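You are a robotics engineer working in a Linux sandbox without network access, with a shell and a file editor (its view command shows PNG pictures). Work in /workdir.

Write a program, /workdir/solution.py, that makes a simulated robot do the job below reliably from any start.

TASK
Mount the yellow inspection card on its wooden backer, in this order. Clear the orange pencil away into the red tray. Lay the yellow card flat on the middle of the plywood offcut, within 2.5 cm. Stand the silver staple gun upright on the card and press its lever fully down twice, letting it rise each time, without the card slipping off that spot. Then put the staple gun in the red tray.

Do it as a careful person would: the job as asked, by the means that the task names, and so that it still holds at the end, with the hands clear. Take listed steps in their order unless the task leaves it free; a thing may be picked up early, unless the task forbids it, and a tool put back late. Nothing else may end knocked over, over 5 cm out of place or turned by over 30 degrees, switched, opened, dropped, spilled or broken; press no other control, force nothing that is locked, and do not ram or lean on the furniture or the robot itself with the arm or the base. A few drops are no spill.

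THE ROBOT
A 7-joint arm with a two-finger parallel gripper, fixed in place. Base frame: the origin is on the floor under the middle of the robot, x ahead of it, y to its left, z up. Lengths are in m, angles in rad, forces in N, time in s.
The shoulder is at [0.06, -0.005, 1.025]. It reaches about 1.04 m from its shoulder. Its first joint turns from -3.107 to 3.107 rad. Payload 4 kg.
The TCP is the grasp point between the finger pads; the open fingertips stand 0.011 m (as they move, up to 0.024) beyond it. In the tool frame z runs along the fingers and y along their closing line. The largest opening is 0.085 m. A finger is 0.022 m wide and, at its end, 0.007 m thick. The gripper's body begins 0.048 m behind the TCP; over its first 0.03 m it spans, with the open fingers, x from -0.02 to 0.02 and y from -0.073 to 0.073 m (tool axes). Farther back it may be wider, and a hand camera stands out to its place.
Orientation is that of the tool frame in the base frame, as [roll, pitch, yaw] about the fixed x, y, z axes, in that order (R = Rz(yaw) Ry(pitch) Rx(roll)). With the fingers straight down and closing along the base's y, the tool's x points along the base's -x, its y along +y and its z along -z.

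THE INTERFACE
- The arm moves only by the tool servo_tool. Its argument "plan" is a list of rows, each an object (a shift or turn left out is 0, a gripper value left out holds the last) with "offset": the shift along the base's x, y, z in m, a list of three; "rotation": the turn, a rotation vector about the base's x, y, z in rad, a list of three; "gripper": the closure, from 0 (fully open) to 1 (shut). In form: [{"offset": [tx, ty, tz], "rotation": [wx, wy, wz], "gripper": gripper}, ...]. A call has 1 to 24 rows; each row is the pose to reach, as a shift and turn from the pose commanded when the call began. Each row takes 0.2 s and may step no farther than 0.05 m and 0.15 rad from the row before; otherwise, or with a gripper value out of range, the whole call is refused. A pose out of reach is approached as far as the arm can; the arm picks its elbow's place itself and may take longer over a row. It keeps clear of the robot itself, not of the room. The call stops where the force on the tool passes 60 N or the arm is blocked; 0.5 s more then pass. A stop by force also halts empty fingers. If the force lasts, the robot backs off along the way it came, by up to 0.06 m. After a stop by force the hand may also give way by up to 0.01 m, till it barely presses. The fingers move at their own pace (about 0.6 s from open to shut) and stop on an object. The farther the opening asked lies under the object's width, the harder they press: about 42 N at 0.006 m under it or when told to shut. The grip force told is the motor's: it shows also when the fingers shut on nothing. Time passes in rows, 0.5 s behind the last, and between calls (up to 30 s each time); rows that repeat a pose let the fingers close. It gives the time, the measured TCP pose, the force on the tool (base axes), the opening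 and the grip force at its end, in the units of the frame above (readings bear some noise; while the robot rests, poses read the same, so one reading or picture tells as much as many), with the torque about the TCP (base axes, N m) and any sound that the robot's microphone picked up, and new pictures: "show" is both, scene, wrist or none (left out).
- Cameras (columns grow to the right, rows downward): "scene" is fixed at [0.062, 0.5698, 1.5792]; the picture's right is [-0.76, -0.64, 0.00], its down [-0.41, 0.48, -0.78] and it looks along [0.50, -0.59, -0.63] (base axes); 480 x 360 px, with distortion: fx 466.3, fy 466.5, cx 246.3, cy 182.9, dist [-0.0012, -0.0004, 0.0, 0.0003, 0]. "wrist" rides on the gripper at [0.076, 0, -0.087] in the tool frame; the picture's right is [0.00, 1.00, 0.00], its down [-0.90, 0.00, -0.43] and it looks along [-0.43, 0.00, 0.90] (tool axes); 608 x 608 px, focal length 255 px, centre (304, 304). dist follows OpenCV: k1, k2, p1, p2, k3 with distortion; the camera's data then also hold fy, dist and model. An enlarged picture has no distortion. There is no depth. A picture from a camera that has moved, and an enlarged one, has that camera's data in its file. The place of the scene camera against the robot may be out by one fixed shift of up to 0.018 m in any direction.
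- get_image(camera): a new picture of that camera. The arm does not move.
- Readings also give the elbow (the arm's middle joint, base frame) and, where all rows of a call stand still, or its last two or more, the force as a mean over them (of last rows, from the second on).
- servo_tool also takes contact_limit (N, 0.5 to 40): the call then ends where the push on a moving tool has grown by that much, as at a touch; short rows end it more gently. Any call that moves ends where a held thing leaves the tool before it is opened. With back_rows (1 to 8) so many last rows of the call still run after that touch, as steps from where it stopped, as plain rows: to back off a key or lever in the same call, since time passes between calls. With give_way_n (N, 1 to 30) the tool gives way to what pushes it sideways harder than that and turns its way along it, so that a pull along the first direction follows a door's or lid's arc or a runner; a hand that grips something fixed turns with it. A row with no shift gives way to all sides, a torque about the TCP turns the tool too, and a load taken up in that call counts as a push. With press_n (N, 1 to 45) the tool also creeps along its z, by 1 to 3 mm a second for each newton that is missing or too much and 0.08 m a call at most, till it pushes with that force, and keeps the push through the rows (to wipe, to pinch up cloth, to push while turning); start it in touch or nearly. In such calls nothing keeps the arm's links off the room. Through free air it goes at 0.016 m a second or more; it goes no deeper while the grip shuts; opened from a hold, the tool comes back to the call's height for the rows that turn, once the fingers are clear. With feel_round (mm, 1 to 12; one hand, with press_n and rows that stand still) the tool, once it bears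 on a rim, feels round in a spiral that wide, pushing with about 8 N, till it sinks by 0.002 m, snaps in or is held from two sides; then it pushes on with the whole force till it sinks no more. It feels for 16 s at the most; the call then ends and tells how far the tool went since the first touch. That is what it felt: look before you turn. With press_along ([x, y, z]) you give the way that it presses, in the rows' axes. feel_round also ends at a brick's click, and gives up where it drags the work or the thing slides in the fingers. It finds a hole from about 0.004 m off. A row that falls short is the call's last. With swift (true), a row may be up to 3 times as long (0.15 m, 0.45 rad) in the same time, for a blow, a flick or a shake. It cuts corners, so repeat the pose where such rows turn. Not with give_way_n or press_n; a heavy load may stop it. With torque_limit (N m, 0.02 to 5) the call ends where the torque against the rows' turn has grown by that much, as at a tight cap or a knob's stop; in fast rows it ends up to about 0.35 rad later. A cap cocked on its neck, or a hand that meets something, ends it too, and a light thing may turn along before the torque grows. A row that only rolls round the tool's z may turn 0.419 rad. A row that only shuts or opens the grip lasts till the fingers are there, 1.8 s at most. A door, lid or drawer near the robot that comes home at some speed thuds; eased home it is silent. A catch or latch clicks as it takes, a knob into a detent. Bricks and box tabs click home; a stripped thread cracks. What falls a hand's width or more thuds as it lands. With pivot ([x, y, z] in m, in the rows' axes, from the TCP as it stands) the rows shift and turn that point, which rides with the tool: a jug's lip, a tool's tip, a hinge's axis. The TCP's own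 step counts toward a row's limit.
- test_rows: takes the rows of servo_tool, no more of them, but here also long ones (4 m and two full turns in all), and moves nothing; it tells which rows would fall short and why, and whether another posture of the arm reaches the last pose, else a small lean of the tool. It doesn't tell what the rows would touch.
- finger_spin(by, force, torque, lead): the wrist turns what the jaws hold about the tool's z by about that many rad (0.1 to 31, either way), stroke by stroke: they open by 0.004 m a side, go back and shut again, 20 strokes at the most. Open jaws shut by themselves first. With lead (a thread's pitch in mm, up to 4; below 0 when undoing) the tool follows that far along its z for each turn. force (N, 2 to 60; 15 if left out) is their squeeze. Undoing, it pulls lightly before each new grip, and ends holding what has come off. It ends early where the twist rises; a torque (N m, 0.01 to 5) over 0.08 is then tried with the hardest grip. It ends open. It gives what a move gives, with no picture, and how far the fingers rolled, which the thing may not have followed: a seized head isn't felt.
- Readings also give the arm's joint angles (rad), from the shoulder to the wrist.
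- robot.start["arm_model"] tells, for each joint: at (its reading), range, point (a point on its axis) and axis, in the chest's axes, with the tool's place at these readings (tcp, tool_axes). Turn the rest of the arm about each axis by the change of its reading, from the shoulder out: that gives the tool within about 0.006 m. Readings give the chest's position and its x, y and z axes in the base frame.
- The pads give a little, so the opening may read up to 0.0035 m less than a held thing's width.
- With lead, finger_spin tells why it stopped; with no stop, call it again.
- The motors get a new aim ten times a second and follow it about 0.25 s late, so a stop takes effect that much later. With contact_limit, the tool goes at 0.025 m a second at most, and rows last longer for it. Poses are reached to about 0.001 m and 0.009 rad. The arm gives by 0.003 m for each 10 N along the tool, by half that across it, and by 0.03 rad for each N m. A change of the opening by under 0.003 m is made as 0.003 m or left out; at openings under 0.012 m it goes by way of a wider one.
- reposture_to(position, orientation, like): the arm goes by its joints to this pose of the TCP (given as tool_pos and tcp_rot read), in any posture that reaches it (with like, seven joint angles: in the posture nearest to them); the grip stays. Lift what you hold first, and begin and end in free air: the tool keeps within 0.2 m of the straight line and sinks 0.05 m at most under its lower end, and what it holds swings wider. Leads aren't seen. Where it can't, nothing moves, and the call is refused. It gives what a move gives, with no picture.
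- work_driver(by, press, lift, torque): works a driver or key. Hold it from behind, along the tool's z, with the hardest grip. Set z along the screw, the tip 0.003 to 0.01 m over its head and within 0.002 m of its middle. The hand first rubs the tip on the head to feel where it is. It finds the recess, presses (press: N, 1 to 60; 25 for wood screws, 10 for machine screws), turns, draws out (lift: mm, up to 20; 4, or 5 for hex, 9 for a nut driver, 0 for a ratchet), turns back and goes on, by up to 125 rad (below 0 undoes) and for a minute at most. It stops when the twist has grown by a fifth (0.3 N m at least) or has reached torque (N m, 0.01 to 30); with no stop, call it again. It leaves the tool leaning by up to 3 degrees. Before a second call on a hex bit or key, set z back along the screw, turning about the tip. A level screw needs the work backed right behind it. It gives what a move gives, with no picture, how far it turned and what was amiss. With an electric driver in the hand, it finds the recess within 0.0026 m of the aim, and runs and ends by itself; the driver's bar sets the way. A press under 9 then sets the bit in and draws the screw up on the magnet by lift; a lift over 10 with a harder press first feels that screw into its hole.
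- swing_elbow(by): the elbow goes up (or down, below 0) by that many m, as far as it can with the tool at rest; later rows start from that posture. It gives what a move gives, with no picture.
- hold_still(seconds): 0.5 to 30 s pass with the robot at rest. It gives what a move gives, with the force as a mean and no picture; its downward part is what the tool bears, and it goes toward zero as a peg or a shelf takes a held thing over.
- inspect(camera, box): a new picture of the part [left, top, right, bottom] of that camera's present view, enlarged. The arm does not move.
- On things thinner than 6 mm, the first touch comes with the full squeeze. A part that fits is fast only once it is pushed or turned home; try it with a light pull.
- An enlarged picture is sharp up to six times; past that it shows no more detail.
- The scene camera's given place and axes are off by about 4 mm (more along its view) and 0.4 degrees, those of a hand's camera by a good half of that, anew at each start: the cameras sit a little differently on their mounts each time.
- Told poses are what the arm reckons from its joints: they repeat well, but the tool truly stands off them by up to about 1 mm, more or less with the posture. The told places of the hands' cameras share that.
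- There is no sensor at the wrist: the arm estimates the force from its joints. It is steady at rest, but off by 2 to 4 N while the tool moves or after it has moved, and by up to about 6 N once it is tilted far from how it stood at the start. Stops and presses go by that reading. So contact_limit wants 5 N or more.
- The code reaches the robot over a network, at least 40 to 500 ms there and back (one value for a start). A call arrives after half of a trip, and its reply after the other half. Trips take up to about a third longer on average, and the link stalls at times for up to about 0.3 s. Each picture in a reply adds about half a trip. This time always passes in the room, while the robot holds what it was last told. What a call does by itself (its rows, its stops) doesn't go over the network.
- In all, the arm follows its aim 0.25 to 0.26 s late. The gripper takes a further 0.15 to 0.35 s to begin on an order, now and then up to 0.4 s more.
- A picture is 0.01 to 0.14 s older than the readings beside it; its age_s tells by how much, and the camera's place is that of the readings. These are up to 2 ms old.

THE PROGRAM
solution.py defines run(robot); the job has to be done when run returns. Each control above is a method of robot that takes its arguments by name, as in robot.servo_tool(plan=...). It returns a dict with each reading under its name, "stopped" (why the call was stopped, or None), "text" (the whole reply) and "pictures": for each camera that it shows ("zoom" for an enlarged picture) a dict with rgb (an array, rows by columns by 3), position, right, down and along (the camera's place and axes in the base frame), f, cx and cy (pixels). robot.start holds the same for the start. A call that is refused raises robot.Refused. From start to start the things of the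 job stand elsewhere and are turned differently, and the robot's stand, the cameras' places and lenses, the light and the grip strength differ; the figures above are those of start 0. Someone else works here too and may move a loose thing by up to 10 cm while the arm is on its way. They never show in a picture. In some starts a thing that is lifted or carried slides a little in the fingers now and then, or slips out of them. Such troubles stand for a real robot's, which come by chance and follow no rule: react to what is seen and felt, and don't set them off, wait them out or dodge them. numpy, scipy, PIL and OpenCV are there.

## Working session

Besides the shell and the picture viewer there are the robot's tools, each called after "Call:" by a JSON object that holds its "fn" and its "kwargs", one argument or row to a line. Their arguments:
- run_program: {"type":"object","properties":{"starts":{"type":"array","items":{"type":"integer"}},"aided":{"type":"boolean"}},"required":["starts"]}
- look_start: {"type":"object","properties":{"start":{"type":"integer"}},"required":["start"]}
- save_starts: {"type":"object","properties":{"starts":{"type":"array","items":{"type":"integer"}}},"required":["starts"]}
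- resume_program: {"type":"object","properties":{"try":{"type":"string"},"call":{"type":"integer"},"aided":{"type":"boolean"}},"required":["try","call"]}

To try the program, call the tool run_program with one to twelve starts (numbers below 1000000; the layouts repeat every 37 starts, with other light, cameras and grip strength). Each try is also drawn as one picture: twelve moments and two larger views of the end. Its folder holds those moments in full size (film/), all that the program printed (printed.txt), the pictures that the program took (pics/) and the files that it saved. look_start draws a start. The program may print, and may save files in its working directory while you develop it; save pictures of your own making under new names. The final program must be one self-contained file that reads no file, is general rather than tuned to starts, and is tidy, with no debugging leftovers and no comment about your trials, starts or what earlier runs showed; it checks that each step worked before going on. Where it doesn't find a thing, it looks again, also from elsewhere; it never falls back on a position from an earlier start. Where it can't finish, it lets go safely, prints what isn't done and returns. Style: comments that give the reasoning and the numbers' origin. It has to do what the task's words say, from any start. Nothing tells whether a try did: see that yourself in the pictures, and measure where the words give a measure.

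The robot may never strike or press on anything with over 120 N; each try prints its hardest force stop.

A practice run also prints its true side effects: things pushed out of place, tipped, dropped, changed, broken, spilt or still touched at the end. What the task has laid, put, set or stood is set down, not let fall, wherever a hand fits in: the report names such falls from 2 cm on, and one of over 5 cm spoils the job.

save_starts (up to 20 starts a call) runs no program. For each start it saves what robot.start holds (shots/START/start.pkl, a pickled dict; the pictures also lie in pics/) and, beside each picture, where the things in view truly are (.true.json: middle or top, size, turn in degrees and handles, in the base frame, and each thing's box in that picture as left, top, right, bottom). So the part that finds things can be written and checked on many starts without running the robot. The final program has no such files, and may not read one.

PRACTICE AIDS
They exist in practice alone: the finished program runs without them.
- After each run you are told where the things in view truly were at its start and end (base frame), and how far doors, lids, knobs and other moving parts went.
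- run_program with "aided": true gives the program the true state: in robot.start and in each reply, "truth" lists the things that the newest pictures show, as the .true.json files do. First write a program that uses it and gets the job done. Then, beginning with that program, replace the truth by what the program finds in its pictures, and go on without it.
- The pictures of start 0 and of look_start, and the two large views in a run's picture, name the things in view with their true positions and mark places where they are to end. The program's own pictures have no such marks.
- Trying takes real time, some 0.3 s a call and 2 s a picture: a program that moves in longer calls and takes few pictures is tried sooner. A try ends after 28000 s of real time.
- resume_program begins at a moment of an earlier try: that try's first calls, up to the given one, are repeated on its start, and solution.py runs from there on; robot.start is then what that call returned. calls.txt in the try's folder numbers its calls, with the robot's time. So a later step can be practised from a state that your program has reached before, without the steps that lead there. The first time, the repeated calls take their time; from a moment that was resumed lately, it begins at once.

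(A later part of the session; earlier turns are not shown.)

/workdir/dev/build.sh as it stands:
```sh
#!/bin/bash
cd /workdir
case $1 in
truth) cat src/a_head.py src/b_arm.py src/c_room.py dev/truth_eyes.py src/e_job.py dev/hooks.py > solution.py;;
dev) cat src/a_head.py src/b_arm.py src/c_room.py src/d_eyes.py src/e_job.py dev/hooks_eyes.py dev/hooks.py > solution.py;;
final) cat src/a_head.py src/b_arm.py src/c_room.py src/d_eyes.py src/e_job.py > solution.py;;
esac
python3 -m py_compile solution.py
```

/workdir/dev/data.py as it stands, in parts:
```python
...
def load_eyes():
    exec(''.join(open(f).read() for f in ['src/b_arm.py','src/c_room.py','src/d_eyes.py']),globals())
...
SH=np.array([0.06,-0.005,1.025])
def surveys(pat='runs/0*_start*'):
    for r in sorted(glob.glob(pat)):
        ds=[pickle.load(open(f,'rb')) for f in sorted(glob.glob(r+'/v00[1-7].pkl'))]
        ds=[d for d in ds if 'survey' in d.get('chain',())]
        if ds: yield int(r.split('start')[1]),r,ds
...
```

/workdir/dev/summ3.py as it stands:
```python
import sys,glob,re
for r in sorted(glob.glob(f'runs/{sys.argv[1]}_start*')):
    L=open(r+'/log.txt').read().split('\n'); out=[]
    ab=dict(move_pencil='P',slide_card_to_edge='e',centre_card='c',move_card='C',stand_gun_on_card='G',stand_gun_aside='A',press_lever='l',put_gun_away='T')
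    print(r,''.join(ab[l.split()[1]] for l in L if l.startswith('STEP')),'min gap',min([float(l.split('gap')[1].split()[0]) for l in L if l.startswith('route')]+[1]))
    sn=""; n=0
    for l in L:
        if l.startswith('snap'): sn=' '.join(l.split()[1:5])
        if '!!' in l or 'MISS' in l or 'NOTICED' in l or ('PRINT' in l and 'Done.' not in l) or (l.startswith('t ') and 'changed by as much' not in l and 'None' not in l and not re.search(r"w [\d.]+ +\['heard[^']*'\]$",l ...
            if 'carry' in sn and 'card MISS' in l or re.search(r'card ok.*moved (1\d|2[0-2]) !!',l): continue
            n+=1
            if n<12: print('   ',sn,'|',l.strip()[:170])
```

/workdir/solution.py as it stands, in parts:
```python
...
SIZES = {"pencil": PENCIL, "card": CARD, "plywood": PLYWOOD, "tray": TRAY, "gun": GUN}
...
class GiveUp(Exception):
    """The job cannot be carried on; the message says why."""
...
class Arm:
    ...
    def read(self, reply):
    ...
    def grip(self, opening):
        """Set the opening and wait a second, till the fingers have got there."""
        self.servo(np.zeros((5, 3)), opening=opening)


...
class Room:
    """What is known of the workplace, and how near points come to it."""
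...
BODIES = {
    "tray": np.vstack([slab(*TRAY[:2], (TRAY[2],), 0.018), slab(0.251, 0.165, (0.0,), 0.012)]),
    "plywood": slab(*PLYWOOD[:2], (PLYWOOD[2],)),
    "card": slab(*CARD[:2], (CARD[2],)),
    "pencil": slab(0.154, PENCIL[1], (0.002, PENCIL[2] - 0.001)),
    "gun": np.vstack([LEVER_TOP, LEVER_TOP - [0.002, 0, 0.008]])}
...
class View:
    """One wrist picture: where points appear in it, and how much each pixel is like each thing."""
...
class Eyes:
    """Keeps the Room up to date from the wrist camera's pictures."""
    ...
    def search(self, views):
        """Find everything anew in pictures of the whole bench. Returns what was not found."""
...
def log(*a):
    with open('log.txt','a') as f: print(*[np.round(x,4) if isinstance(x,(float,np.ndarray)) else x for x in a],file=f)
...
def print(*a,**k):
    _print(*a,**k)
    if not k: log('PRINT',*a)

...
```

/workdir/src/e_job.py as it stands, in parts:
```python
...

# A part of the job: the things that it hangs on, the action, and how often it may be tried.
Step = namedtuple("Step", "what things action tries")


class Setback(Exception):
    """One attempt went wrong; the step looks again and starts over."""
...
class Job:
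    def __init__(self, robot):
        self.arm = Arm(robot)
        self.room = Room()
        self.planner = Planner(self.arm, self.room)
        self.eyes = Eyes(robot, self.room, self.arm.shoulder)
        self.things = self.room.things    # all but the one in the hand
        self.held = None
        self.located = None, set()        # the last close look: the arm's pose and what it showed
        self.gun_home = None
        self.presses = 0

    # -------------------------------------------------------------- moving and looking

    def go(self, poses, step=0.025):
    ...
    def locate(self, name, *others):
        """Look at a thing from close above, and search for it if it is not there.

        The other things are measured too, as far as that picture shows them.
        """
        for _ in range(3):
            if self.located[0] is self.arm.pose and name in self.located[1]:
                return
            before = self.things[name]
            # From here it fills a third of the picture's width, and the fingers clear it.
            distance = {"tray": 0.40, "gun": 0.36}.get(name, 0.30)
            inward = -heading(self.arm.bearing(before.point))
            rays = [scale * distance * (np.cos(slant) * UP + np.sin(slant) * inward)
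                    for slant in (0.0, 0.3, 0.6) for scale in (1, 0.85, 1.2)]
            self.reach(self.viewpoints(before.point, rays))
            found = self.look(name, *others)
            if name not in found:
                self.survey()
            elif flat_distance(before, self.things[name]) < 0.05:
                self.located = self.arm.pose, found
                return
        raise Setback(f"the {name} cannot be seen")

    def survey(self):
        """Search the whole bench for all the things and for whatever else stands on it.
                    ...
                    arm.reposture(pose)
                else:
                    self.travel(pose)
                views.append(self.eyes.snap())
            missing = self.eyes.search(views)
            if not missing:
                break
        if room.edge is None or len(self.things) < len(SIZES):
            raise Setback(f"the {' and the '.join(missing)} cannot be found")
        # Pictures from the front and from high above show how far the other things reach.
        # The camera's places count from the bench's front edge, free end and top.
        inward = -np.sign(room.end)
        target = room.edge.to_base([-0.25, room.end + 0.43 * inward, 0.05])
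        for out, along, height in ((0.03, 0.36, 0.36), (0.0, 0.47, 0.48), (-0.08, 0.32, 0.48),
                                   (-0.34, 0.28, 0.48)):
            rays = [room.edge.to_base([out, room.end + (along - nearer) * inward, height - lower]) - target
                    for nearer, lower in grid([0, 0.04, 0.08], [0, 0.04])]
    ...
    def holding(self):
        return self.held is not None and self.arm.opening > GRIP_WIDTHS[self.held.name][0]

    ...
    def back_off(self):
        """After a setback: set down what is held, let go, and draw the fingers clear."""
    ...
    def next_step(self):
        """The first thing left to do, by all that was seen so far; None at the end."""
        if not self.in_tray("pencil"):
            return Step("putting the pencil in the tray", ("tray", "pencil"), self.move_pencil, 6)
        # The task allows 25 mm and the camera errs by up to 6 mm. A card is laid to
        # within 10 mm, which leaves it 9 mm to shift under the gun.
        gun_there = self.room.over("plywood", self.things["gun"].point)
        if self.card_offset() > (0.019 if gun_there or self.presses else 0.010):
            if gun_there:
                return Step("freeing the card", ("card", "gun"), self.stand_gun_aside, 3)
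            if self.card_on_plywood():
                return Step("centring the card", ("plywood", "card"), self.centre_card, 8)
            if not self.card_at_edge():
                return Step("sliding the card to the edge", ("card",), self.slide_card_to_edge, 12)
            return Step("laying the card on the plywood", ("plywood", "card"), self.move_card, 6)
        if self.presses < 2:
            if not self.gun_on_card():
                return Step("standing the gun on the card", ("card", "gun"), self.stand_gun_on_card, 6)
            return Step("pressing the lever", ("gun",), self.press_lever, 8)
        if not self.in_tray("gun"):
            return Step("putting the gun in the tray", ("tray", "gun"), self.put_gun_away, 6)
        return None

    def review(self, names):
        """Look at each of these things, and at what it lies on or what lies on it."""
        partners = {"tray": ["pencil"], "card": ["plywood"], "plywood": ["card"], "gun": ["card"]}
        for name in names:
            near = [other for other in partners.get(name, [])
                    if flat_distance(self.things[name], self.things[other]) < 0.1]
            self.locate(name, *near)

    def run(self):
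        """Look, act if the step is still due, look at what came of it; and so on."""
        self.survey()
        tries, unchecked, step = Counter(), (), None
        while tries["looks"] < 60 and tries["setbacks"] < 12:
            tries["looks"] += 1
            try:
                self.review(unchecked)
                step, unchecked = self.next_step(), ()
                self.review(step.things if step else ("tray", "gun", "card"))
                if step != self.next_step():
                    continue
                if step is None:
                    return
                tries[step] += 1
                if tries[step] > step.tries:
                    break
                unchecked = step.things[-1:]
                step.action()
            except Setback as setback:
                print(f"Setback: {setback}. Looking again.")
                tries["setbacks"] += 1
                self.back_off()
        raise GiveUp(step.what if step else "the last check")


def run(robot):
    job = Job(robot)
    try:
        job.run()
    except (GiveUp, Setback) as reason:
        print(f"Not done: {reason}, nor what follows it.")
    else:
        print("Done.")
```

```bash
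cd /workdir; cat > /tmp/ts.py <<'E'
exec(open('dev/data.py').read()); load_eyes()
sh=[]; bf=Eyes.best_fit
def b(self,name,views,starts):
    f=bf(self,name,views,starts); sh.append((name,round(f.share,2),round(f.doubt*1000,1),r[5:])); return f
Eyes.best_fit=b
for s,r,ds in surveys('runs/01[5689]*'):
    room=Room(); e=Eyes(None,room,SH); m=e.search([View(d['pic']) for d in ds[:3]])
    if m: print(r,m)
for k in BODIES: print(sorted([x for x in sh if x[0]==k],key=lambda x:x[1])[:3])
E
python3 /tmp/ts.py
python3 - <<'E'
p='/workdir/src/e_job.py'; s=open(p).read()
s=s.replace('''        raise Setback(f"the {name} cannot be seen")''','''        raise GiveUp(f"the {name} cannot be found")''')
s=s.replace('''            raise Setback(f"the {' and the '.join(missing)} cannot be found")''','''            raise GiveUp(f"the {' and the '.join(missing)} cannot be found")''')
s=s.replace('''# A part of the job: the things that it hangs on, the action, and how often it may be tried.
Step = namedtuple("Step", "what things action tries")
''','''# Something to do: the part of the job that it serves, the things that it hangs on,
# the action, and how often it may be tried.
Step = namedtuple("Step", "part things action tries")

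PARTS = ["putting the pencil in the tray", "laying the card on the plywood",
         "standing the staple gun on the card", "pressing its lever twice",
         "putting the staple gun in the tray"]
''')
s=s.replace("        self.presses = 0\n\n","        self.presses = 0\n        self.part = 0                     # which of the PARTS is being worked on\n\n")
s=s.replace('Step("putting the pencil in the tray",','Step(0,').replace('Step("freeing the card",','Step(1,').replace('Step("centring the card",','Step(1,').replace('Step("sliding the card to the edge",','Step(1,').replace('Step("laying the card on the plywood",','Step(1,').replace('Step("standing the gun on the card",','Step(2,').replace('Step("pressing the lever",','Step(3,').replace('Step("putting the gun in the tray",','Step(4,')
old=s[s.index('    def run(self):'):]
new='''    def run(self):
        """Look, act if the step is still due, look at what came of it; and so on."""
        tries, unchecked = Counter(), ()
        for _ in range(60):
            try:
                if len(self.things) < len(SIZES):
                    self.survey()
                self.review(unchecked)
                step, unchecked = self.next_step(), ()
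                self.review(step.things if step else ("tray", "gun", "card"))
                if step != self.next_step():
                    continue
                if step is None:
                    return
                self.part, unchecked = step.part, step.things[-1:]
                tries[step] += 1
                if tries[step] > step.tries:
                    break
                step.action()
            except Setback as setback:
                print(f"Setback: {setback}. Looking again.")
                self.back_off()
                tries["setbacks"] += 1
                if tries["setbacks"] > 12:
                    break
        raise GiveUp("too many tries went wrong")


def run(robot):
    job = Job(robot)
    try:
        job.run()
    except (GiveUp, robot.Refused) as reason:
        job.back_off()
        print(f"Stopped, as {reason}. Not done: {'; '.join(PARTS[job.part:])}.")
    else:
        print("Done.")
'''
s=s.replace(old,new); open(p,'w').write(s)
E
cat > dev/exp_drop.py <<'E'

# ---- dev experiment: loosen the grip on the way, as a slip would
import os
START=int(os.getcwd().split('start')[-1].split('_')[0]); DONE=[]
_go=Job.go
def _g(self,poses,step=0.025):
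    name,frac=DROPS.get(START,('',0))
    if self.held and not DONE and len(poses)>6 and name==self.held.name+('2' if self.held.name=='gun' and self.presses>=2 else ''):
        DONE.append(1); k=max(1,int(round(frac*len(poses)))); _go(self,poses[:k],step)
        pts=self.arm.pose.p+self.held.load@self.arm.pose.R.T
        log('PRINT DROP',self.held.name,'at',pts.mean(0),'lowest',float(pts[:,2].min()-0.88),'t',self.arm.clock)
        self.arm.grip(self.arm.opening+(0.07 if name=='card' else 0.008)); self.arm.grip(0.0); log('PRINT regrip',self.arm.opening)
        if not self.holding(): raise Setback('dropped (test)')
        poses=poses[k:]
        if not poses: return
    _go(self,poses,step)
Job.go=_g
E
dev/build.sh dev; cat dev/exp_drop.py >> solution.py; echo "DROPS={240:('gun',0.5),241:('gun',0.85),242:('gun2',0.4),243:('gun2',0.75),244:('gun2',0.95),245:('pencil',0.7)}" >> solution.py; cp -r src /tmp/src_021
```

```text
[('tray', np.float64(0.62), np.float64(1.5), '018_start206'), ('tray', np.float64(0.66), np.float64(1.3), '015_start101'), ('tray', np.float64(0.7), np.float64(1.4), '019_start215')]
[('plywood', np.float64(0.71), np.float64(1.3), '015_start101'), ('plywood', np.float64(0.77), np.float64(1.5), '016_start117'), ('plywood', np.float64(0.8), np.float64(1.1), '018_start205')]
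[('card', np.float64(0.72), np.float64(1.4), '016_start114'), ('card', np.float64(0.75), np.float64(1.7), '018_start205'), ('card', np.float64(0.76), np.float64(1.4), '015_start101')]
[('pencil', np.float64(0.74), np.float64(1.9), '015_start101'), ('pencil', np.float64(0.8), np.float64(1.9), '016_start112'), ('pencil', np.float64(0.83), np.float64(1.5), '018_start205')]
[('gun', np.float64(0.63), np.float64(1.4), '015_start101'), ('gun', np.float64(0.68), np.float64(1.5), '016_start114'), ('gun', np.float64(0.7), np.float64(1.2), '016_start117')]
```

Call:
{"fn": "run_program", "kwargs": {
  "starts": [240,241,242,243,244,245],
  "aided": true
}}

```text
start 240: the program ran to its end; ended at 527 s after 228 calls; force stops 0; side effects: stapler tipped; offcut was pushed out of place; picture: runs/021_start240/film.png
truly, at the start (base frame, m): carpenter pencil middle [0.42, -0.031, 0.902], turned -90.0 degrees; punch list tray top [0.487, 0.282, 0.884], turned -175.0 degrees; inspection placard middle [0.749, -0.149, 0.881], turned 0.0 degrees; plywood offcut middle [0.42, -0.019, 0.889], turned -112.0 degrees; staple gun middle [0.6, -0.055, 0.93], turned 67.0 degrees; staple gun lever middle [0.596, -0.064, 1.003], turned to -0.0 degrees (shut 0.0, open 17.0)
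truly, at the end (base frame, m): carpenter pencil middle [0.496, 0.31, 0.888], turned 5.0 degrees; punch list tray top [0.487, 0.282, 0.884], turned -175.0 degrees; inspection placard middle [0.327, 0.012, 0.899], turned 69.0 degrees; plywood offcut middle [0.349, 0.017, 0.889], turned -100.0 degrees; staple gun middle [0.363, -0.02, 0.915], turned 71.0 degrees; staple gun lever middle [0.291, -0.006, 0.917], turned to -0.0 degrees (shut 0.0, open 17.0); impact driver direction switch middle [0.744, 0.049, 1.126], turned to 0.0 degrees (shut 0.0, open 50.0); impact driver chuck middle [0.759, 0.134, 1.088], turned to -0.0 degrees (shut 0.0, open 360.0); impact driver middle [0.748, 0.07, 1.028], turned 80.0 degrees; impact driver trigger middle [0.756, 0.116, 1.029], slid to -0.0 (shut 0.0, open 0.008); cordless drill chuck middle [0.822, 0.071, 1.088], turned to 0.0 degrees (shut 0.0, open 360.0); cordless drill direction switch middle [0.86, -0.033, 1.126], turned to -0.0 degrees (shut 0.0, open 50.0); cordless drill trigger middle [0.837, 0.031, 1.029], slid to -0.0 (shut 0.0, open 0.008); cordless drill middle [0.852, -0.012, 1.028], turned 110.0 degrees; battery pack middle [0.75, 0.083, 0.909], turned 80.0 degrees; battery pack release button middle [0.76, 0.142, 0.921], turned to -0.0 degrees (shut 0.0, open 14.0)
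truly, parts that move: staple gun lever turns from 0 (shut) to 17 (open) degrees: -0 at the start, -0 to -0 on the way, -0 at the end; impact driver direction switch turns from 0 (shut) to 50 (open) degrees: 0 at the start, 0 to 0 on the way, 0 at the end; impact driver chuck turns from 0 (shut) to 360 (open) degrees: -0 at the start, -0 to -0 on the way, -0 at the end; impact driver trigger slides from 0 (shut) to 8 (open) mm: -0 at the start, -0 to -0 on the way, -0 at the end; cordless drill chuck turns from 0 (shut) to 360 (open) degrees: 0 at the start, 0 to 0 on the way, 0 at the end; cordless drill direction switch turns from 0 (shut) to 50 (open) degrees: -0 at the start, -0 to -0 on the way, -0 at the end; battery pack release button turns from 0 (shut) to 14 (open) degrees: -0 at the start, -0 to -0 on the way, -0 at the end; cordless drill trigger slides from 0 (shut) to 8 (open) mm: -0 at the start, -0 to -0 on the way, -0 at the end
Stopped, as the gun cannot be found. Not done: standing the staple gun on the card; pressing its lever twice; putting the staple gun in the tray.

start 241: the program ran to its end; ended at 469 s after 247 calls; force stops 0; side effects: none; picture: runs/021_start241/film.png
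truly, at the start (base frame, m): carpenter pencil middle [0.47, -0.081, 0.902], turned -90.0 degrees; punch list tray top [0.64, 0.2, 0.884], turned 0.0 degrees; inspection placard middle [0.77, -0.187, 0.881], turned 0.0 degrees; plywood offcut middle [0.47, -0.069, 0.889], turned -112.0 degrees; staple gun middle [0.657, -0.036, 0.93], turned -87.0 degrees; staple gun lever middle [0.656, -0.026, 1.003], turned to -0.0 degrees (shut 0.0, open 17.0)
truly, at the end (base frame, m): carpenter pencil middle [0.65, 0.227, 0.888], turned 0.0 degrees; punch list tray top [0.64, 0.2, 0.884], turned 0.0 degrees; inspection placard middle [0.469, -0.069, 0.899], turned 47.0 degrees; plywood offcut middle [0.471, -0.069, 0.889], turned -112.0 degrees; staple gun middle [0.638, 0.171, 0.934], turned 0.0 degrees; staple gun lever middle [0.628, 0.171, 1.007], turned to -0.0 degrees (shut 0.0, open 17.0); impact driver direction switch middle [0.794, -0.001, 1.126], turned to 0.0 degrees (shut 0.0, open 50.0); punch list tray middle [0.64, 0.2, 0.91], turned 0.0 degrees; impact driver middle [0.798, 0.02, 1.028], turned 80.0 degrees; impact driver trigger middle [0.806, 0.066, 1.029], slid to -0.0 (shut 0.0, open 0.008); impact driver chuck middle [0.809, 0.084, 1.088], turned to -0.0 degrees (shut 0.0, open 360.0); battery pack middle [0.8, 0.033, 0.909], turned 80.0 degrees; battery pack release button middle [0.81, 0.092, 0.921], turned to -0.0 degrees (shut 0.0, open 14.0)
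truly, parts that move: staple gun lever turns from 0 (shut) to 17 (open) degrees: -0 at the start, -0 to 17 on the way, -0 at the end; impact driver direction switch turns from 0 (shut) to 50 (open) degrees: 0 at the start, 0 to 0 on the way, 0 at the end; impact driver chuck turns from 0 (shut) to 360 (open) degrees: -0 at the start, -0 to -0 on the way, -0 at the end; impact driver trigger slides from 0 (shut) to 8 (open) mm: -0 at the start, -0 to -0 on the way, -0 at the end; cordless drill chuck turns from 0 (shut) to 360 (open) degrees: 0 at the start, 0 to 0 on the way, 0 at the end; cordless drill direction switch turns from 0 (shut) to 50 (open) degrees: -0 at the start, -0 to -0 on the way, -0 at the end; battery pack release button turns from 0 (shut) to 14 (open) degrees: -0 at the start, -0 to -0 on the way, -0 at the end; battery pack release button turns from 0 (shut) to 14 (open) degrees: -0 at the start, -0 to -0 on the way, -0 at the end
Setback: the hand met something (stopped in row 3: the force on the tool changed by as much as was asked; the commanded pose now lies on the row's line, as far along as the tool got). Looking again.
Done.

start 242: the program ran to its end; ended at 556 s after 274 calls; force stops 0; side effects: stapler tipped; stapler was dropped, not set down; staple gun was let fall 7 cm into its place; picture: runs/021_start242/film.png
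truly, at the start (base frame, m): carpenter pencil middle [0.47, -0.031, 0.902], turned -90.0 degrees; punch list tray top [0.535, 0.268, 0.884], turned 168.0 degrees; inspection placard middle [0.817, -0.155, 0.881], turned 0.0 degrees; plywood offcut middle [0.47, -0.019, 0.889], turned -112.0 degrees; staple gun middle [0.626, -0.017, 0.93], turned -86.0 degrees; staple gun lever middle [0.625, -0.007, 1.003], turned to -0.0 degrees (shut 0.0, open 17.0); punch list tray middle [0.535, 0.268, 0.91], turned 168.0 degrees
truly, at the end (base frame, m): carpenter pencil middle [0.561, 0.322, 0.888], turned -12.0 degrees; punch list tray top [0.543, 0.302, 0.884], turned 168.0 degrees; inspection placard middle [0.473, -0.022, 0.899], turned 54.0 degrees; plywood offcut middle [0.471, -0.02, 0.889], turned -112.0 degrees; staple gun middle [0.567, 0.133, 0.923], turned -35.0 degrees; staple gun lever middle [0.599, 0.191, 0.955], turned to -0.0 degrees (shut 0.0, open 17.0); impact driver direction switch middle [0.794, 0.049, 1.126], turned to 0.0 degrees (shut 0.0, open 50.0); impact driver chuck middle [0.809, 0.134, 1.088], turned to -0.0 degrees (shut 0.0, open 360.0); impact driver middle [0.798, 0.07, 1.028], turned 80.0 degrees; cordless drill chuck middle [0.872, 0.071, 1.088], turned to 0.0 degrees (shut 0.0, open 360.0); impact driver trigger middle [0.806, 0.116, 1.029], slid to -0.0 (shut 0.0, open 0.008); cordless drill direction switch middle [0.91, -0.033, 1.126], turned to -0.0 degrees (shut 0.0, open 50.0); cordless drill trigger middle [0.887, 0.031, 1.029], slid to -0.0 (shut 0.0, open 0.008); cordless drill middle [0.902, -0.012, 1.028], turned 110.0 degrees; battery pack middle [0.8, 0.083, 0.909], turned 80.0 degrees; battery pack release button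 middle [0.81, 0.142, 0.921], turned to -0.0 degrees (shut 0.0, open 14.0)
truly, parts that move: staple gun lever turns from 0 (shut) to 17 (open) degrees: -0 at the start, -0 to 17 on the way, -0 at the end; impact driver chuck turns from 0 (shut) to 360 (open) degrees: -0 at the start, -0 to -0 on the way, -0 at the end; impact driver direction switch turns from 0 (shut) to 50 (open) degrees: 0 at the start, 0 to 0 on the way, 0 at the end; cordless drill chuck turns from 0 (shut) to 360 (open) degrees: 0 at the start, 0 to 0 on the way, 0 at the end; cordless drill trigger slides from 0 (shut) to 8 (open) mm: -0 at the start, -0 to -0 on the way, -0 at the end; battery pack release button turns from 0 (shut) to 14 (open) degrees: -0 at the start, -0 to -0 on the way, -0 at the end; end cabinet top drawer slides from 0 (shut) to 400 (open) mm: 0 at the start, 0 to 0 on the way, 0 at the end; cordless drill direction switch turns from 0 (shut) to 50 (open) degrees: -0 at the start, -0 to -0 on the way, -0 at the end
Setback: dropped (test). Looking again.
Stopped, as the gun cannot be found. Not done: putting the staple gun in the tray.

start 243: the program ran to its end; ended at 517 s after 235 calls; force stops 0; side effects: stapler tipped; punch tray was pushed out of place; stapler is still touched; staple gun was let fall 4 cm into its place; picture: runs/021_start243/film.png
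truly, at the start (base frame, m): carpenter pencil middle [0.469, 0.08, 0.902], turned 180.0 degrees; punch list tray top [0.75, -0.09, 0.884], turned -90.0 degrees; inspection placard middle [0.361, -0.384, 0.881], turned -90.0 degrees; plywood offcut middle [0.481, 0.08, 0.889], turned 158.0 degrees; staple gun middle [0.53, -0.09, 0.93], turned 180.0 degrees; staple gun lever middle [0.54, -0.09, 1.003], turned to -0.0 degrees (shut 0.0, open 17.0)
truly, at the end (base frame, m): carpenter pencil middle [0.832, -0.141, 0.888], turned 83.0 degrees; punch list tray top [0.796, -0.152, 0.884], turned -95.0 degrees; inspection placard middle [0.486, 0.077, 0.899], turned -29.0 degrees; plywood offcut middle [0.483, 0.08, 0.889], turned 158.0 degrees; staple gun middle [0.713, -0.076, 0.97], turned 110.0 degrees; staple gun lever middle [0.748, -0.038, 1.023], turned to -0.0 degrees (shut 0.0, open 17.0); punch list tray middle [0.796, -0.152, 0.91], turned -95.0 degrees; impact driver chuck middle [0.634, -0.259, 1.088], turned to -0.0 degrees (shut 0.0, open 360.0); impact driver trigger middle [0.616, -0.256, 1.029], slid to -0.0 (shut 0.0, open 0.008); battery pack release button middle [0.642, -0.261, 0.921], turned to -0.0 degrees (shut 0.0, open 14.0); impact driver middle [0.57, -0.248, 1.028], turned -10.0 degrees; battery pack middle [0.583, -0.25, 0.909], turned -10.0 degrees; cordless drill middle [0.488, -0.352, 1.028], turned 20.0 degrees; battery pack middle [0.499, -0.348, 0.909], turned 20.0 degrees; cordless drill direction switch middle [0.467, -0.36, 1.126], turned to -0.0 degrees (shut 0.0, open 50.0)
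truly, parts that move: staple gun lever turns from 0 (shut) to 17 (open) degrees: -0 at the start, -0 to 17 on the way, -0 at the end; impact driver direction switch turns from 0 (shut) to 50 (open) degrees: 0 at the start, 0 to 0 on the way, 0 at the end; impact driver chuck turns from 0 (shut) to 360 (open) degrees: -0 at the start, -0 to -0 on the way, -0 at the end; cordless drill direction switch turns from 0 (shut) to 50 (open) degrees: -0 at the start, -0 to -0 on the way, -0 at the end; cordless drill chuck turns from 0 (shut) to 360 (open) degrees: 0 at the start, 0 to 0 on the way, 0 at the end; impact driver trigger slides from 0 (shut) to 8 (open) mm: -0 at the start, -0 to -0 on the way, -0 at the end; cordless drill trigger slides from 0 (shut) to 8 (open) mm: -0 at the start, -0 to -0 on the way, -0 at the end; battery pack release button turns from 0 (shut) to 14 (open) degrees: -0 at the start, -0 to -0 on the way, -0 at the end
Setback: the hand met something (stopped in row 5: the force on the tool changed by as much as was asked; the commanded pose now lies on the row's line, as far along as the tool got). Looking again.
Setback: no free way. Looking again.
Setback: no free way. Looking again.
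Setback: no free way. Looking again.
Setback: no free way. Looking again.
Setback: no free way. Looking again.
Setback: no free way. Looking again.
Setback: no free way. Looking again.
Setback: no free way. Looking again.
Setback: no free way. Looking again.
Setback: no free way. Looking again.
Setback: no free way. Looking again.
Setback: no free way. Looking again.
Stopped, as too many tries went wrong. Not done: putting the staple gun in the tray.

start 244: the program ran to its end; ended at 402 s after 181 calls; force stops 0; side effects: stapler was dropped, not set down; staple gun was let fall 7 cm into its place; picture: runs/021_start244/film.png
truly, at the start (base frame, m): carpenter pencil middle [0.42, -0.031, 0.902], turned -90.0 degrees; punch list tray top [0.581, 0.273, 0.884], turned -174.0 degrees; inspection placard middle [0.736, -0.136, 0.881], turned 0.0 degrees; plywood offcut middle [0.42, -0.019, 0.889], turned -112.0 degrees; staple gun middle [0.592, 0.011, 0.93], turned 88.0 degrees; staple gun lever middle [0.592, 0.001, 1.003], turned to -0.0 degrees (shut 0.0, open 17.0)
truly, at the end (base frame, m): carpenter pencil middle [0.57, 0.238, 0.888], turned -178.0 degrees; punch list tray top [0.581, 0.272, 0.884], turned -174.0 degrees; inspection placard middle [0.426, -0.015, 0.899], turned 55.0 degrees; plywood offcut middle [0.422, -0.019, 0.889], turned -112.0 degrees; staple gun middle [0.563, 0.28, 0.934], turned -178.0 degrees; staple gun lever middle [0.573, 0.281, 1.007], turned to -0.0 degrees (shut 0.0, open 17.0); impact driver direction switch middle [0.744, 0.049, 1.126], turned to 0.0 degrees (shut 0.0, open 50.0); impact driver middle [0.748, 0.07, 1.028], turned 80.0 degrees; impact driver chuck middle [0.759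, 0.134, 1.088], turned to -0.0 degrees (shut 0.0, open 360.0); battery pack middle [0.75, 0.083, 0.909], turned 80.0 degrees; punch list tray middle [0.581, 0.272, 0.91], turned -174.0 degrees
truly, parts that move: staple gun lever turns from 0 (shut) to 17 (open) degrees: -0 at the start, -0 to 17 on the way, -0 at the end; impact driver direction switch turns from 0 (shut) to 50 (open) degrees: 0 at the start, 0 to 0 on the way, 0 at the end; impact driver chuck turns from 0 (shut) to 360 (open) degrees: -0 at the start, -0 to -0 on the way, -0 at the end; cordless drill chuck turns from 0 (shut) to 360 (open) degrees: 0 at the start, 0 to 0 on the way, 0 at the end; impact driver trigger slides from 0 (shut) to 8 (open) mm: -0 at the start, -0 to -0 on the way, -0 at the end; cordless drill direction switch turns from 0 (shut) to 50 (open) degrees: -0 at the start, -0 to -0 on the way, -0 at the end; battery pack release button turns from 0 (shut) to 14 (open) degrees: -0 at the start, -0 to -0 on the way, -0 at the end; cordless drill trigger slides from 0 (shut) to 8 (open) mm: -0 at the start, -0 to -0 on the way, -0 at the end
Setback: dropped (test). Looking again.
Done.

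start 245: the program ran to its end; ended at 510 s after 243 calls; force stops 0; side effects: none; picture: runs/021_start245/film.png
truly, at the start (base frame, m): carpenter pencil middle [0.47, -0.081, 0.902], turned -90.0 degrees; punch list tray top [0.709, 0.241, 0.884], turned 179.0 degrees; inspection placard middle [0.81, -0.196, 0.881], turned 0.0 degrees; plywood offcut middle [0.47, -0.069, 0.889], turned -112.0 degrees; staple gun middle [0.621, -0.038, 0.93], turned 103.0 degrees; staple gun lever middle [0.623, -0.048, 1.003], turned to -0.0 degrees (shut 0.0, open 17.0); pipe wrench middle [0.545, 0.569, 1.095], turned -32.0 degrees
truly, at the end (base frame, m): inspection placard middle [0.473, -0.07, 0.899], turned 53.0 degrees; plywood offcut middle [0.472, -0.069, 0.889], turned -112.0 degrees; staple gun middle [0.71, 0.25, 0.934], turned 179.0 degrees; impact driver direction switch middle [0.794, -0.001, 1.126], turned to 0.0 degrees (shut 0.0, open 50.0); impact driver middle [0.798, 0.02, 1.028], turned 80.0 degrees; impact driver trigger middle [0.806, 0.066, 1.029], slid to -0.0 (shut 0.0, open 0.008); impact driver chuck middle [0.809, 0.084, 1.088], turned to -0.0 degrees (shut 0.0, open 360.0)
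truly, parts that move: staple gun lever turns from 0 (shut) to 17 (open) degrees: -0 at the start, -0 to 17 on the way, -0 at the end; impact driver direction switch turns from 0 (shut) to 50 (open) degrees: 0 at the start, 0 to 0 on the way, 0 at the end; impact driver chuck turns from 0 (shut) to 360 (open) degrees: -0 at the start, -0 to -0 on the way, -0 at the end; cordless drill direction switch turns from 0 (shut) to 50 (open) degrees: -0 at the start, -0 to -0 on the way, -0 at the end; impact driver trigger slides from 0 (shut) to 8 (open) mm: -0 at the start, -0 to -0 on the way, -0 at the end; cordless drill chuck turns from 0 (shut) to 360 (open) degrees: 0 at the start, 0 to 0 on the way, 0 at the end; cordless drill trigger slides from 0 (shut) to 8 (open) mm: -0 at the start, -0 to -0 on the way, -0 at the end; battery pack release button turns from 0 (shut) to 14 (open) degrees: -0 at the start, -0 to -0 on the way, -0 at the end
Setback: dropped (test). Looking again.
Done.
```

```bash
cd /workdir; python3 dev/summ3.py 021 | cut -c1-200
```

```text
runs/021_start240 PeCcG min gap 0.0147
    21 t 270.4 stand_gun_on_card/move_gun/hover_over | PRINT DROP gun at [ 0.505  -0.0573  0.9617] lowest 0.0409 t 287.0
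    21 t 270.4 stand_gun_on_card/move_gun/hover_over | PRINT regrip 0.0319
    22 t 293.4 stand_gun_on_card/move_gun/carry | card ok [0.3478 0.004  0.8983] 57 share 0.85 n 34 doubt 3.1 moved 77 !! err [ 2.1 -3.2  0.3] -0.2 tilt 0 edge 199
    24 t 318.7 locate | gun MISS [0.2966 0.0038 0.8807] 238 share 0.28 n 35 doubt 2.4 err [-1.4 24.1 -6.3] -4.0 tilt 88
    27 t 333.5 locate/survey | plywood MISS [ 1.0147 -0.08    0.8807] 89 share 0.48 n 70 doubt 4.8 err [20.9 76.9  0.7] -12.6 tilt 0
    27 t 333.5 locate/survey | card MISS [0.3247 0.0171 0.8948] 69 share 0.50 n 99 doubt 1.8 err [ 2.3 -0.2 -3.6] -0.6 tilt 0
    27 t 333.5 locate/survey | gun MISS [0.3079 0.5125 0.8807] 8 share 0.44 n 55 doubt 3.4 err [-1.4 24.1 -6.3] -4.0 tilt 88
    31 t 358.8 locate/survey | plywood MISS [1.1045 0.3328 0.8807] -1 share 0.41 n 123 doubt 3.9 err [20.9 76.9  0.7] -12.6 tilt 0
    31 t 358.8 locate/survey | gun MISS [0.219  0.5482 0.8807] 171 share 0.38 n 54 doubt 3.7 err [-1.4 24.1 -6.3] -4.0 tilt 88
    35 t 389.7 locate | gun MISS [ 0.3128 -0.0112  0.8807] 236 share 0.27 n 34 doubt 3.0 err [-1.4 24.1 -6.3] -4.0 tilt 88
    38 t 404.8 locate/survey | plywood ok [ 1.0158 -0.0804  0.8807] 89 share 0.50 n 77 doubt 4.7 moved 598 !! err [-19.9 673.6   0.7] 9.0 tilt 0
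runs/021_start241 PeCcGcGllT min gap 0.0181
    21 t 231.0 stand_gun_on_card/move_gun/hover_over | PRINT DROP gun at [ 0.5044 -0.049   0.9685] lowest 0.047 t 246.3
    21 t 231.0 stand_gun_on_card/move_gun/hover_over | PRINT regrip 0.0321
    22 t 251.2 stand_gun_on_card/move_gun/carry | PRINT Setback: the hand met something (stopped in row 3: the force on the tool changed by as much as was asked; the commanded pose now lies on the row
    23 t 275.0 locate | card NOTICED [ 0.448  -0.0557  0.8985] 47 share 0.92 n 90 doubt 1.8 moved 25 !! err [2.5 2.3 0.5] -0.4 tilt 0 edge 193
runs/021_start242 PeCcGllT min gap 0.0144
    30 t 331.2 put_gun_away/move_gun/hover_over | PRINT DROP gun at [0.5096 0.0955 1.0017] lowest 0.0808 t 346.9
    30 t 331.2 put_gun_away/move_gun/hover_over | PRINT regrip 0.0
    30 t 331.2 put_gun_away/move_gun/hover_over | PRINT Setback: dropped (test). Looking again.
    31 t 360.5 locate | pencil NOTICED [0.5492 0.3273 0.8846] 167 share 0.82 n 91 doubt 3.0 moved 29 !! err [-0.4  2.7  0.6] -0.8 tilt 0
    31 t 360.5 locate | gun MISS [0.5886 0.1798 0.9012] 125 share 0.31 n 39 doubt 3.2 err [-20.4 -67.2  30.6] -35.5 tilt 64
    34 t 371.1 locate/survey | tray ok [0.5436 0.304  0.8806] 168 share 0.76 n 194 doubt 1.2 moved 35 !! err [-0.1 -2.1  0.6] 0.4 tilt None
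    34 t 371.1 locate/survey | gun MISS [0.3222 0.5104 0.8806] 369 share 0.45 n 56 doubt 3.2 err [-20.4 -67.2  30.6] -35.5 tilt 64
    38 t 394.1 locate/survey | gun MISS [0.2577 0.5632 0.8806] 8 share 0.37 n 55 doubt 3.4 err [-20.4 -67.2  30.6] -35.5 tilt 64
    42 t 421.5 locate | gun MISS [0.5873 0.1783 0.9027] 125 share 0.39 n 39 doubt 2.7 err [-20.4 -67.2  30.6] -35.5 tilt 64
    45 t 436.1 locate/survey | gun MISS [0.3245 0.4949 0.8806] 10 share 0.43 n 54 doubt 3.5 err [-20.4 -67.2  30.6] -35.5 tilt 64
    49 t 458.8 locate/survey | gun MISS [0.5734 0.1765 0.8806] 124 share 0.24 n 87 doubt 3.2 err [-20.4 -67.2  30.6] -35.5 tilt 64
runs/021_start243 PeCcGllT min gap -1.0
    17 t 233.6 locate | card ok [0.4841 0.071  0.8964] 150 share 0.91 n 103 doubt 0.9 moved 24 !! err [ 0.8  2.8 -1.6] 0.4 tilt 0 edge 187
    30 t 402.1 put_gun_away/move_gun/hover_over | PRINT DROP gun at [ 0.656  -0.0568  1.0164] lowest 0.0937 t 421.2
    30 t 402.1 put_gun_away/move_gun/hover_over | PRINT regrip 0.0324
    31 t 429.3 put_gun_away/move_gun/carry | tray ok [ 0.7971 -0.1152  0.8801] 90 share 0.81 n 30 doubt 4.1 moved 57 !! err [ -6.8 -12.9   0.1] 0.0 tilt 0
    31 t 429.3 put_gun_away/move_gun/carry | pencil NOTICED [ 0.8426 -0.1166  0.8841] -91 share 0.82 n 86 doubt 2.7 moved 74 !! err [4.5 2.1 0.1] 0.6 tilt 0
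    32 t 432.8 put_gun_away/move_gun/carry | tray MISS [ 0.8044 -0.1407  0.8801] 89 share 0.58 n 29 doubt 2.9 err [-29.5  -9.9   0.1] 2.0 tilt 0
    32 t 432.8 put_gun_away/move_gun/carry | PRINT Setback: the hand met something (stopped in row 5: the force on the tool changed by as much as was asked; the commanded pose now lies on the row's li
    32 t 432.8 put_gun_away/move_gun/carry | PRINT Setback: no free way. Looking again.
    32 t 432.8 put_gun_away/move_gun/carry | PRINT Setback: no free way. Looking again.
    32 t 432.8 put_gun_away/move_gun/carry | PRINT Setback: no free way. Looking again.
    32 t 432.8 put_gun_away/move_gun/carry | PRINT Setback: no free way. Looking again.
runs/021_start244 PeCGllT min gap 0.011
    28 t 348.6 put_gun_away/move_gun/hover_over | PRINT DROP gun at [0.5707 0.2808 1.0022] lowest 0.0812 t 371.2
    28 t 348.6 put_gun_away/move_gun/hover_over | PRINT regrip 0.0
    28 t 348.6 put_gun_away/move_gun/hover_over | PRINT Setback: dropped (test). Looking again.
runs/021_start245 PPeeCcGllT min gap 0.0073
    9 t 51.9 _w/move_pencil/hover_over | PRINT DROP pencil at [0.6009 0.1315 0.9858] lowest 0.1007 t 77.3
    9 t 51.9 _w/move_pencil/hover_over | PRINT regrip 0.0
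    9 t 51.9 _w/move_pencil/hover_over | PRINT Setback: dropped (test). Looking again.
    10 t 91.4 locate | pencil ok [0.5769 0.0934 0.8807] 159 share 0.92 n 119 doubt 1.5 moved 44 !! err [0.8 1.4 0.7] 0.3 tilt 0
    14 t 127.9 _w/move_pencil/carry | tray MISS [0.7065 0.242  0.881 ] -1 share 0.84 n 28 doubt 30.0 err [-0.5 -0.8  1. ] 0.0 tilt 0
    18 t 195.7 locate | card ok [ 0.7874 -0.1272  0.8781] 4 share 0.95 n 107 doubt 1.0 moved 106 !! err [ 1.3 -1.3 -1.9] 0.6 tilt 0 edge 125
```

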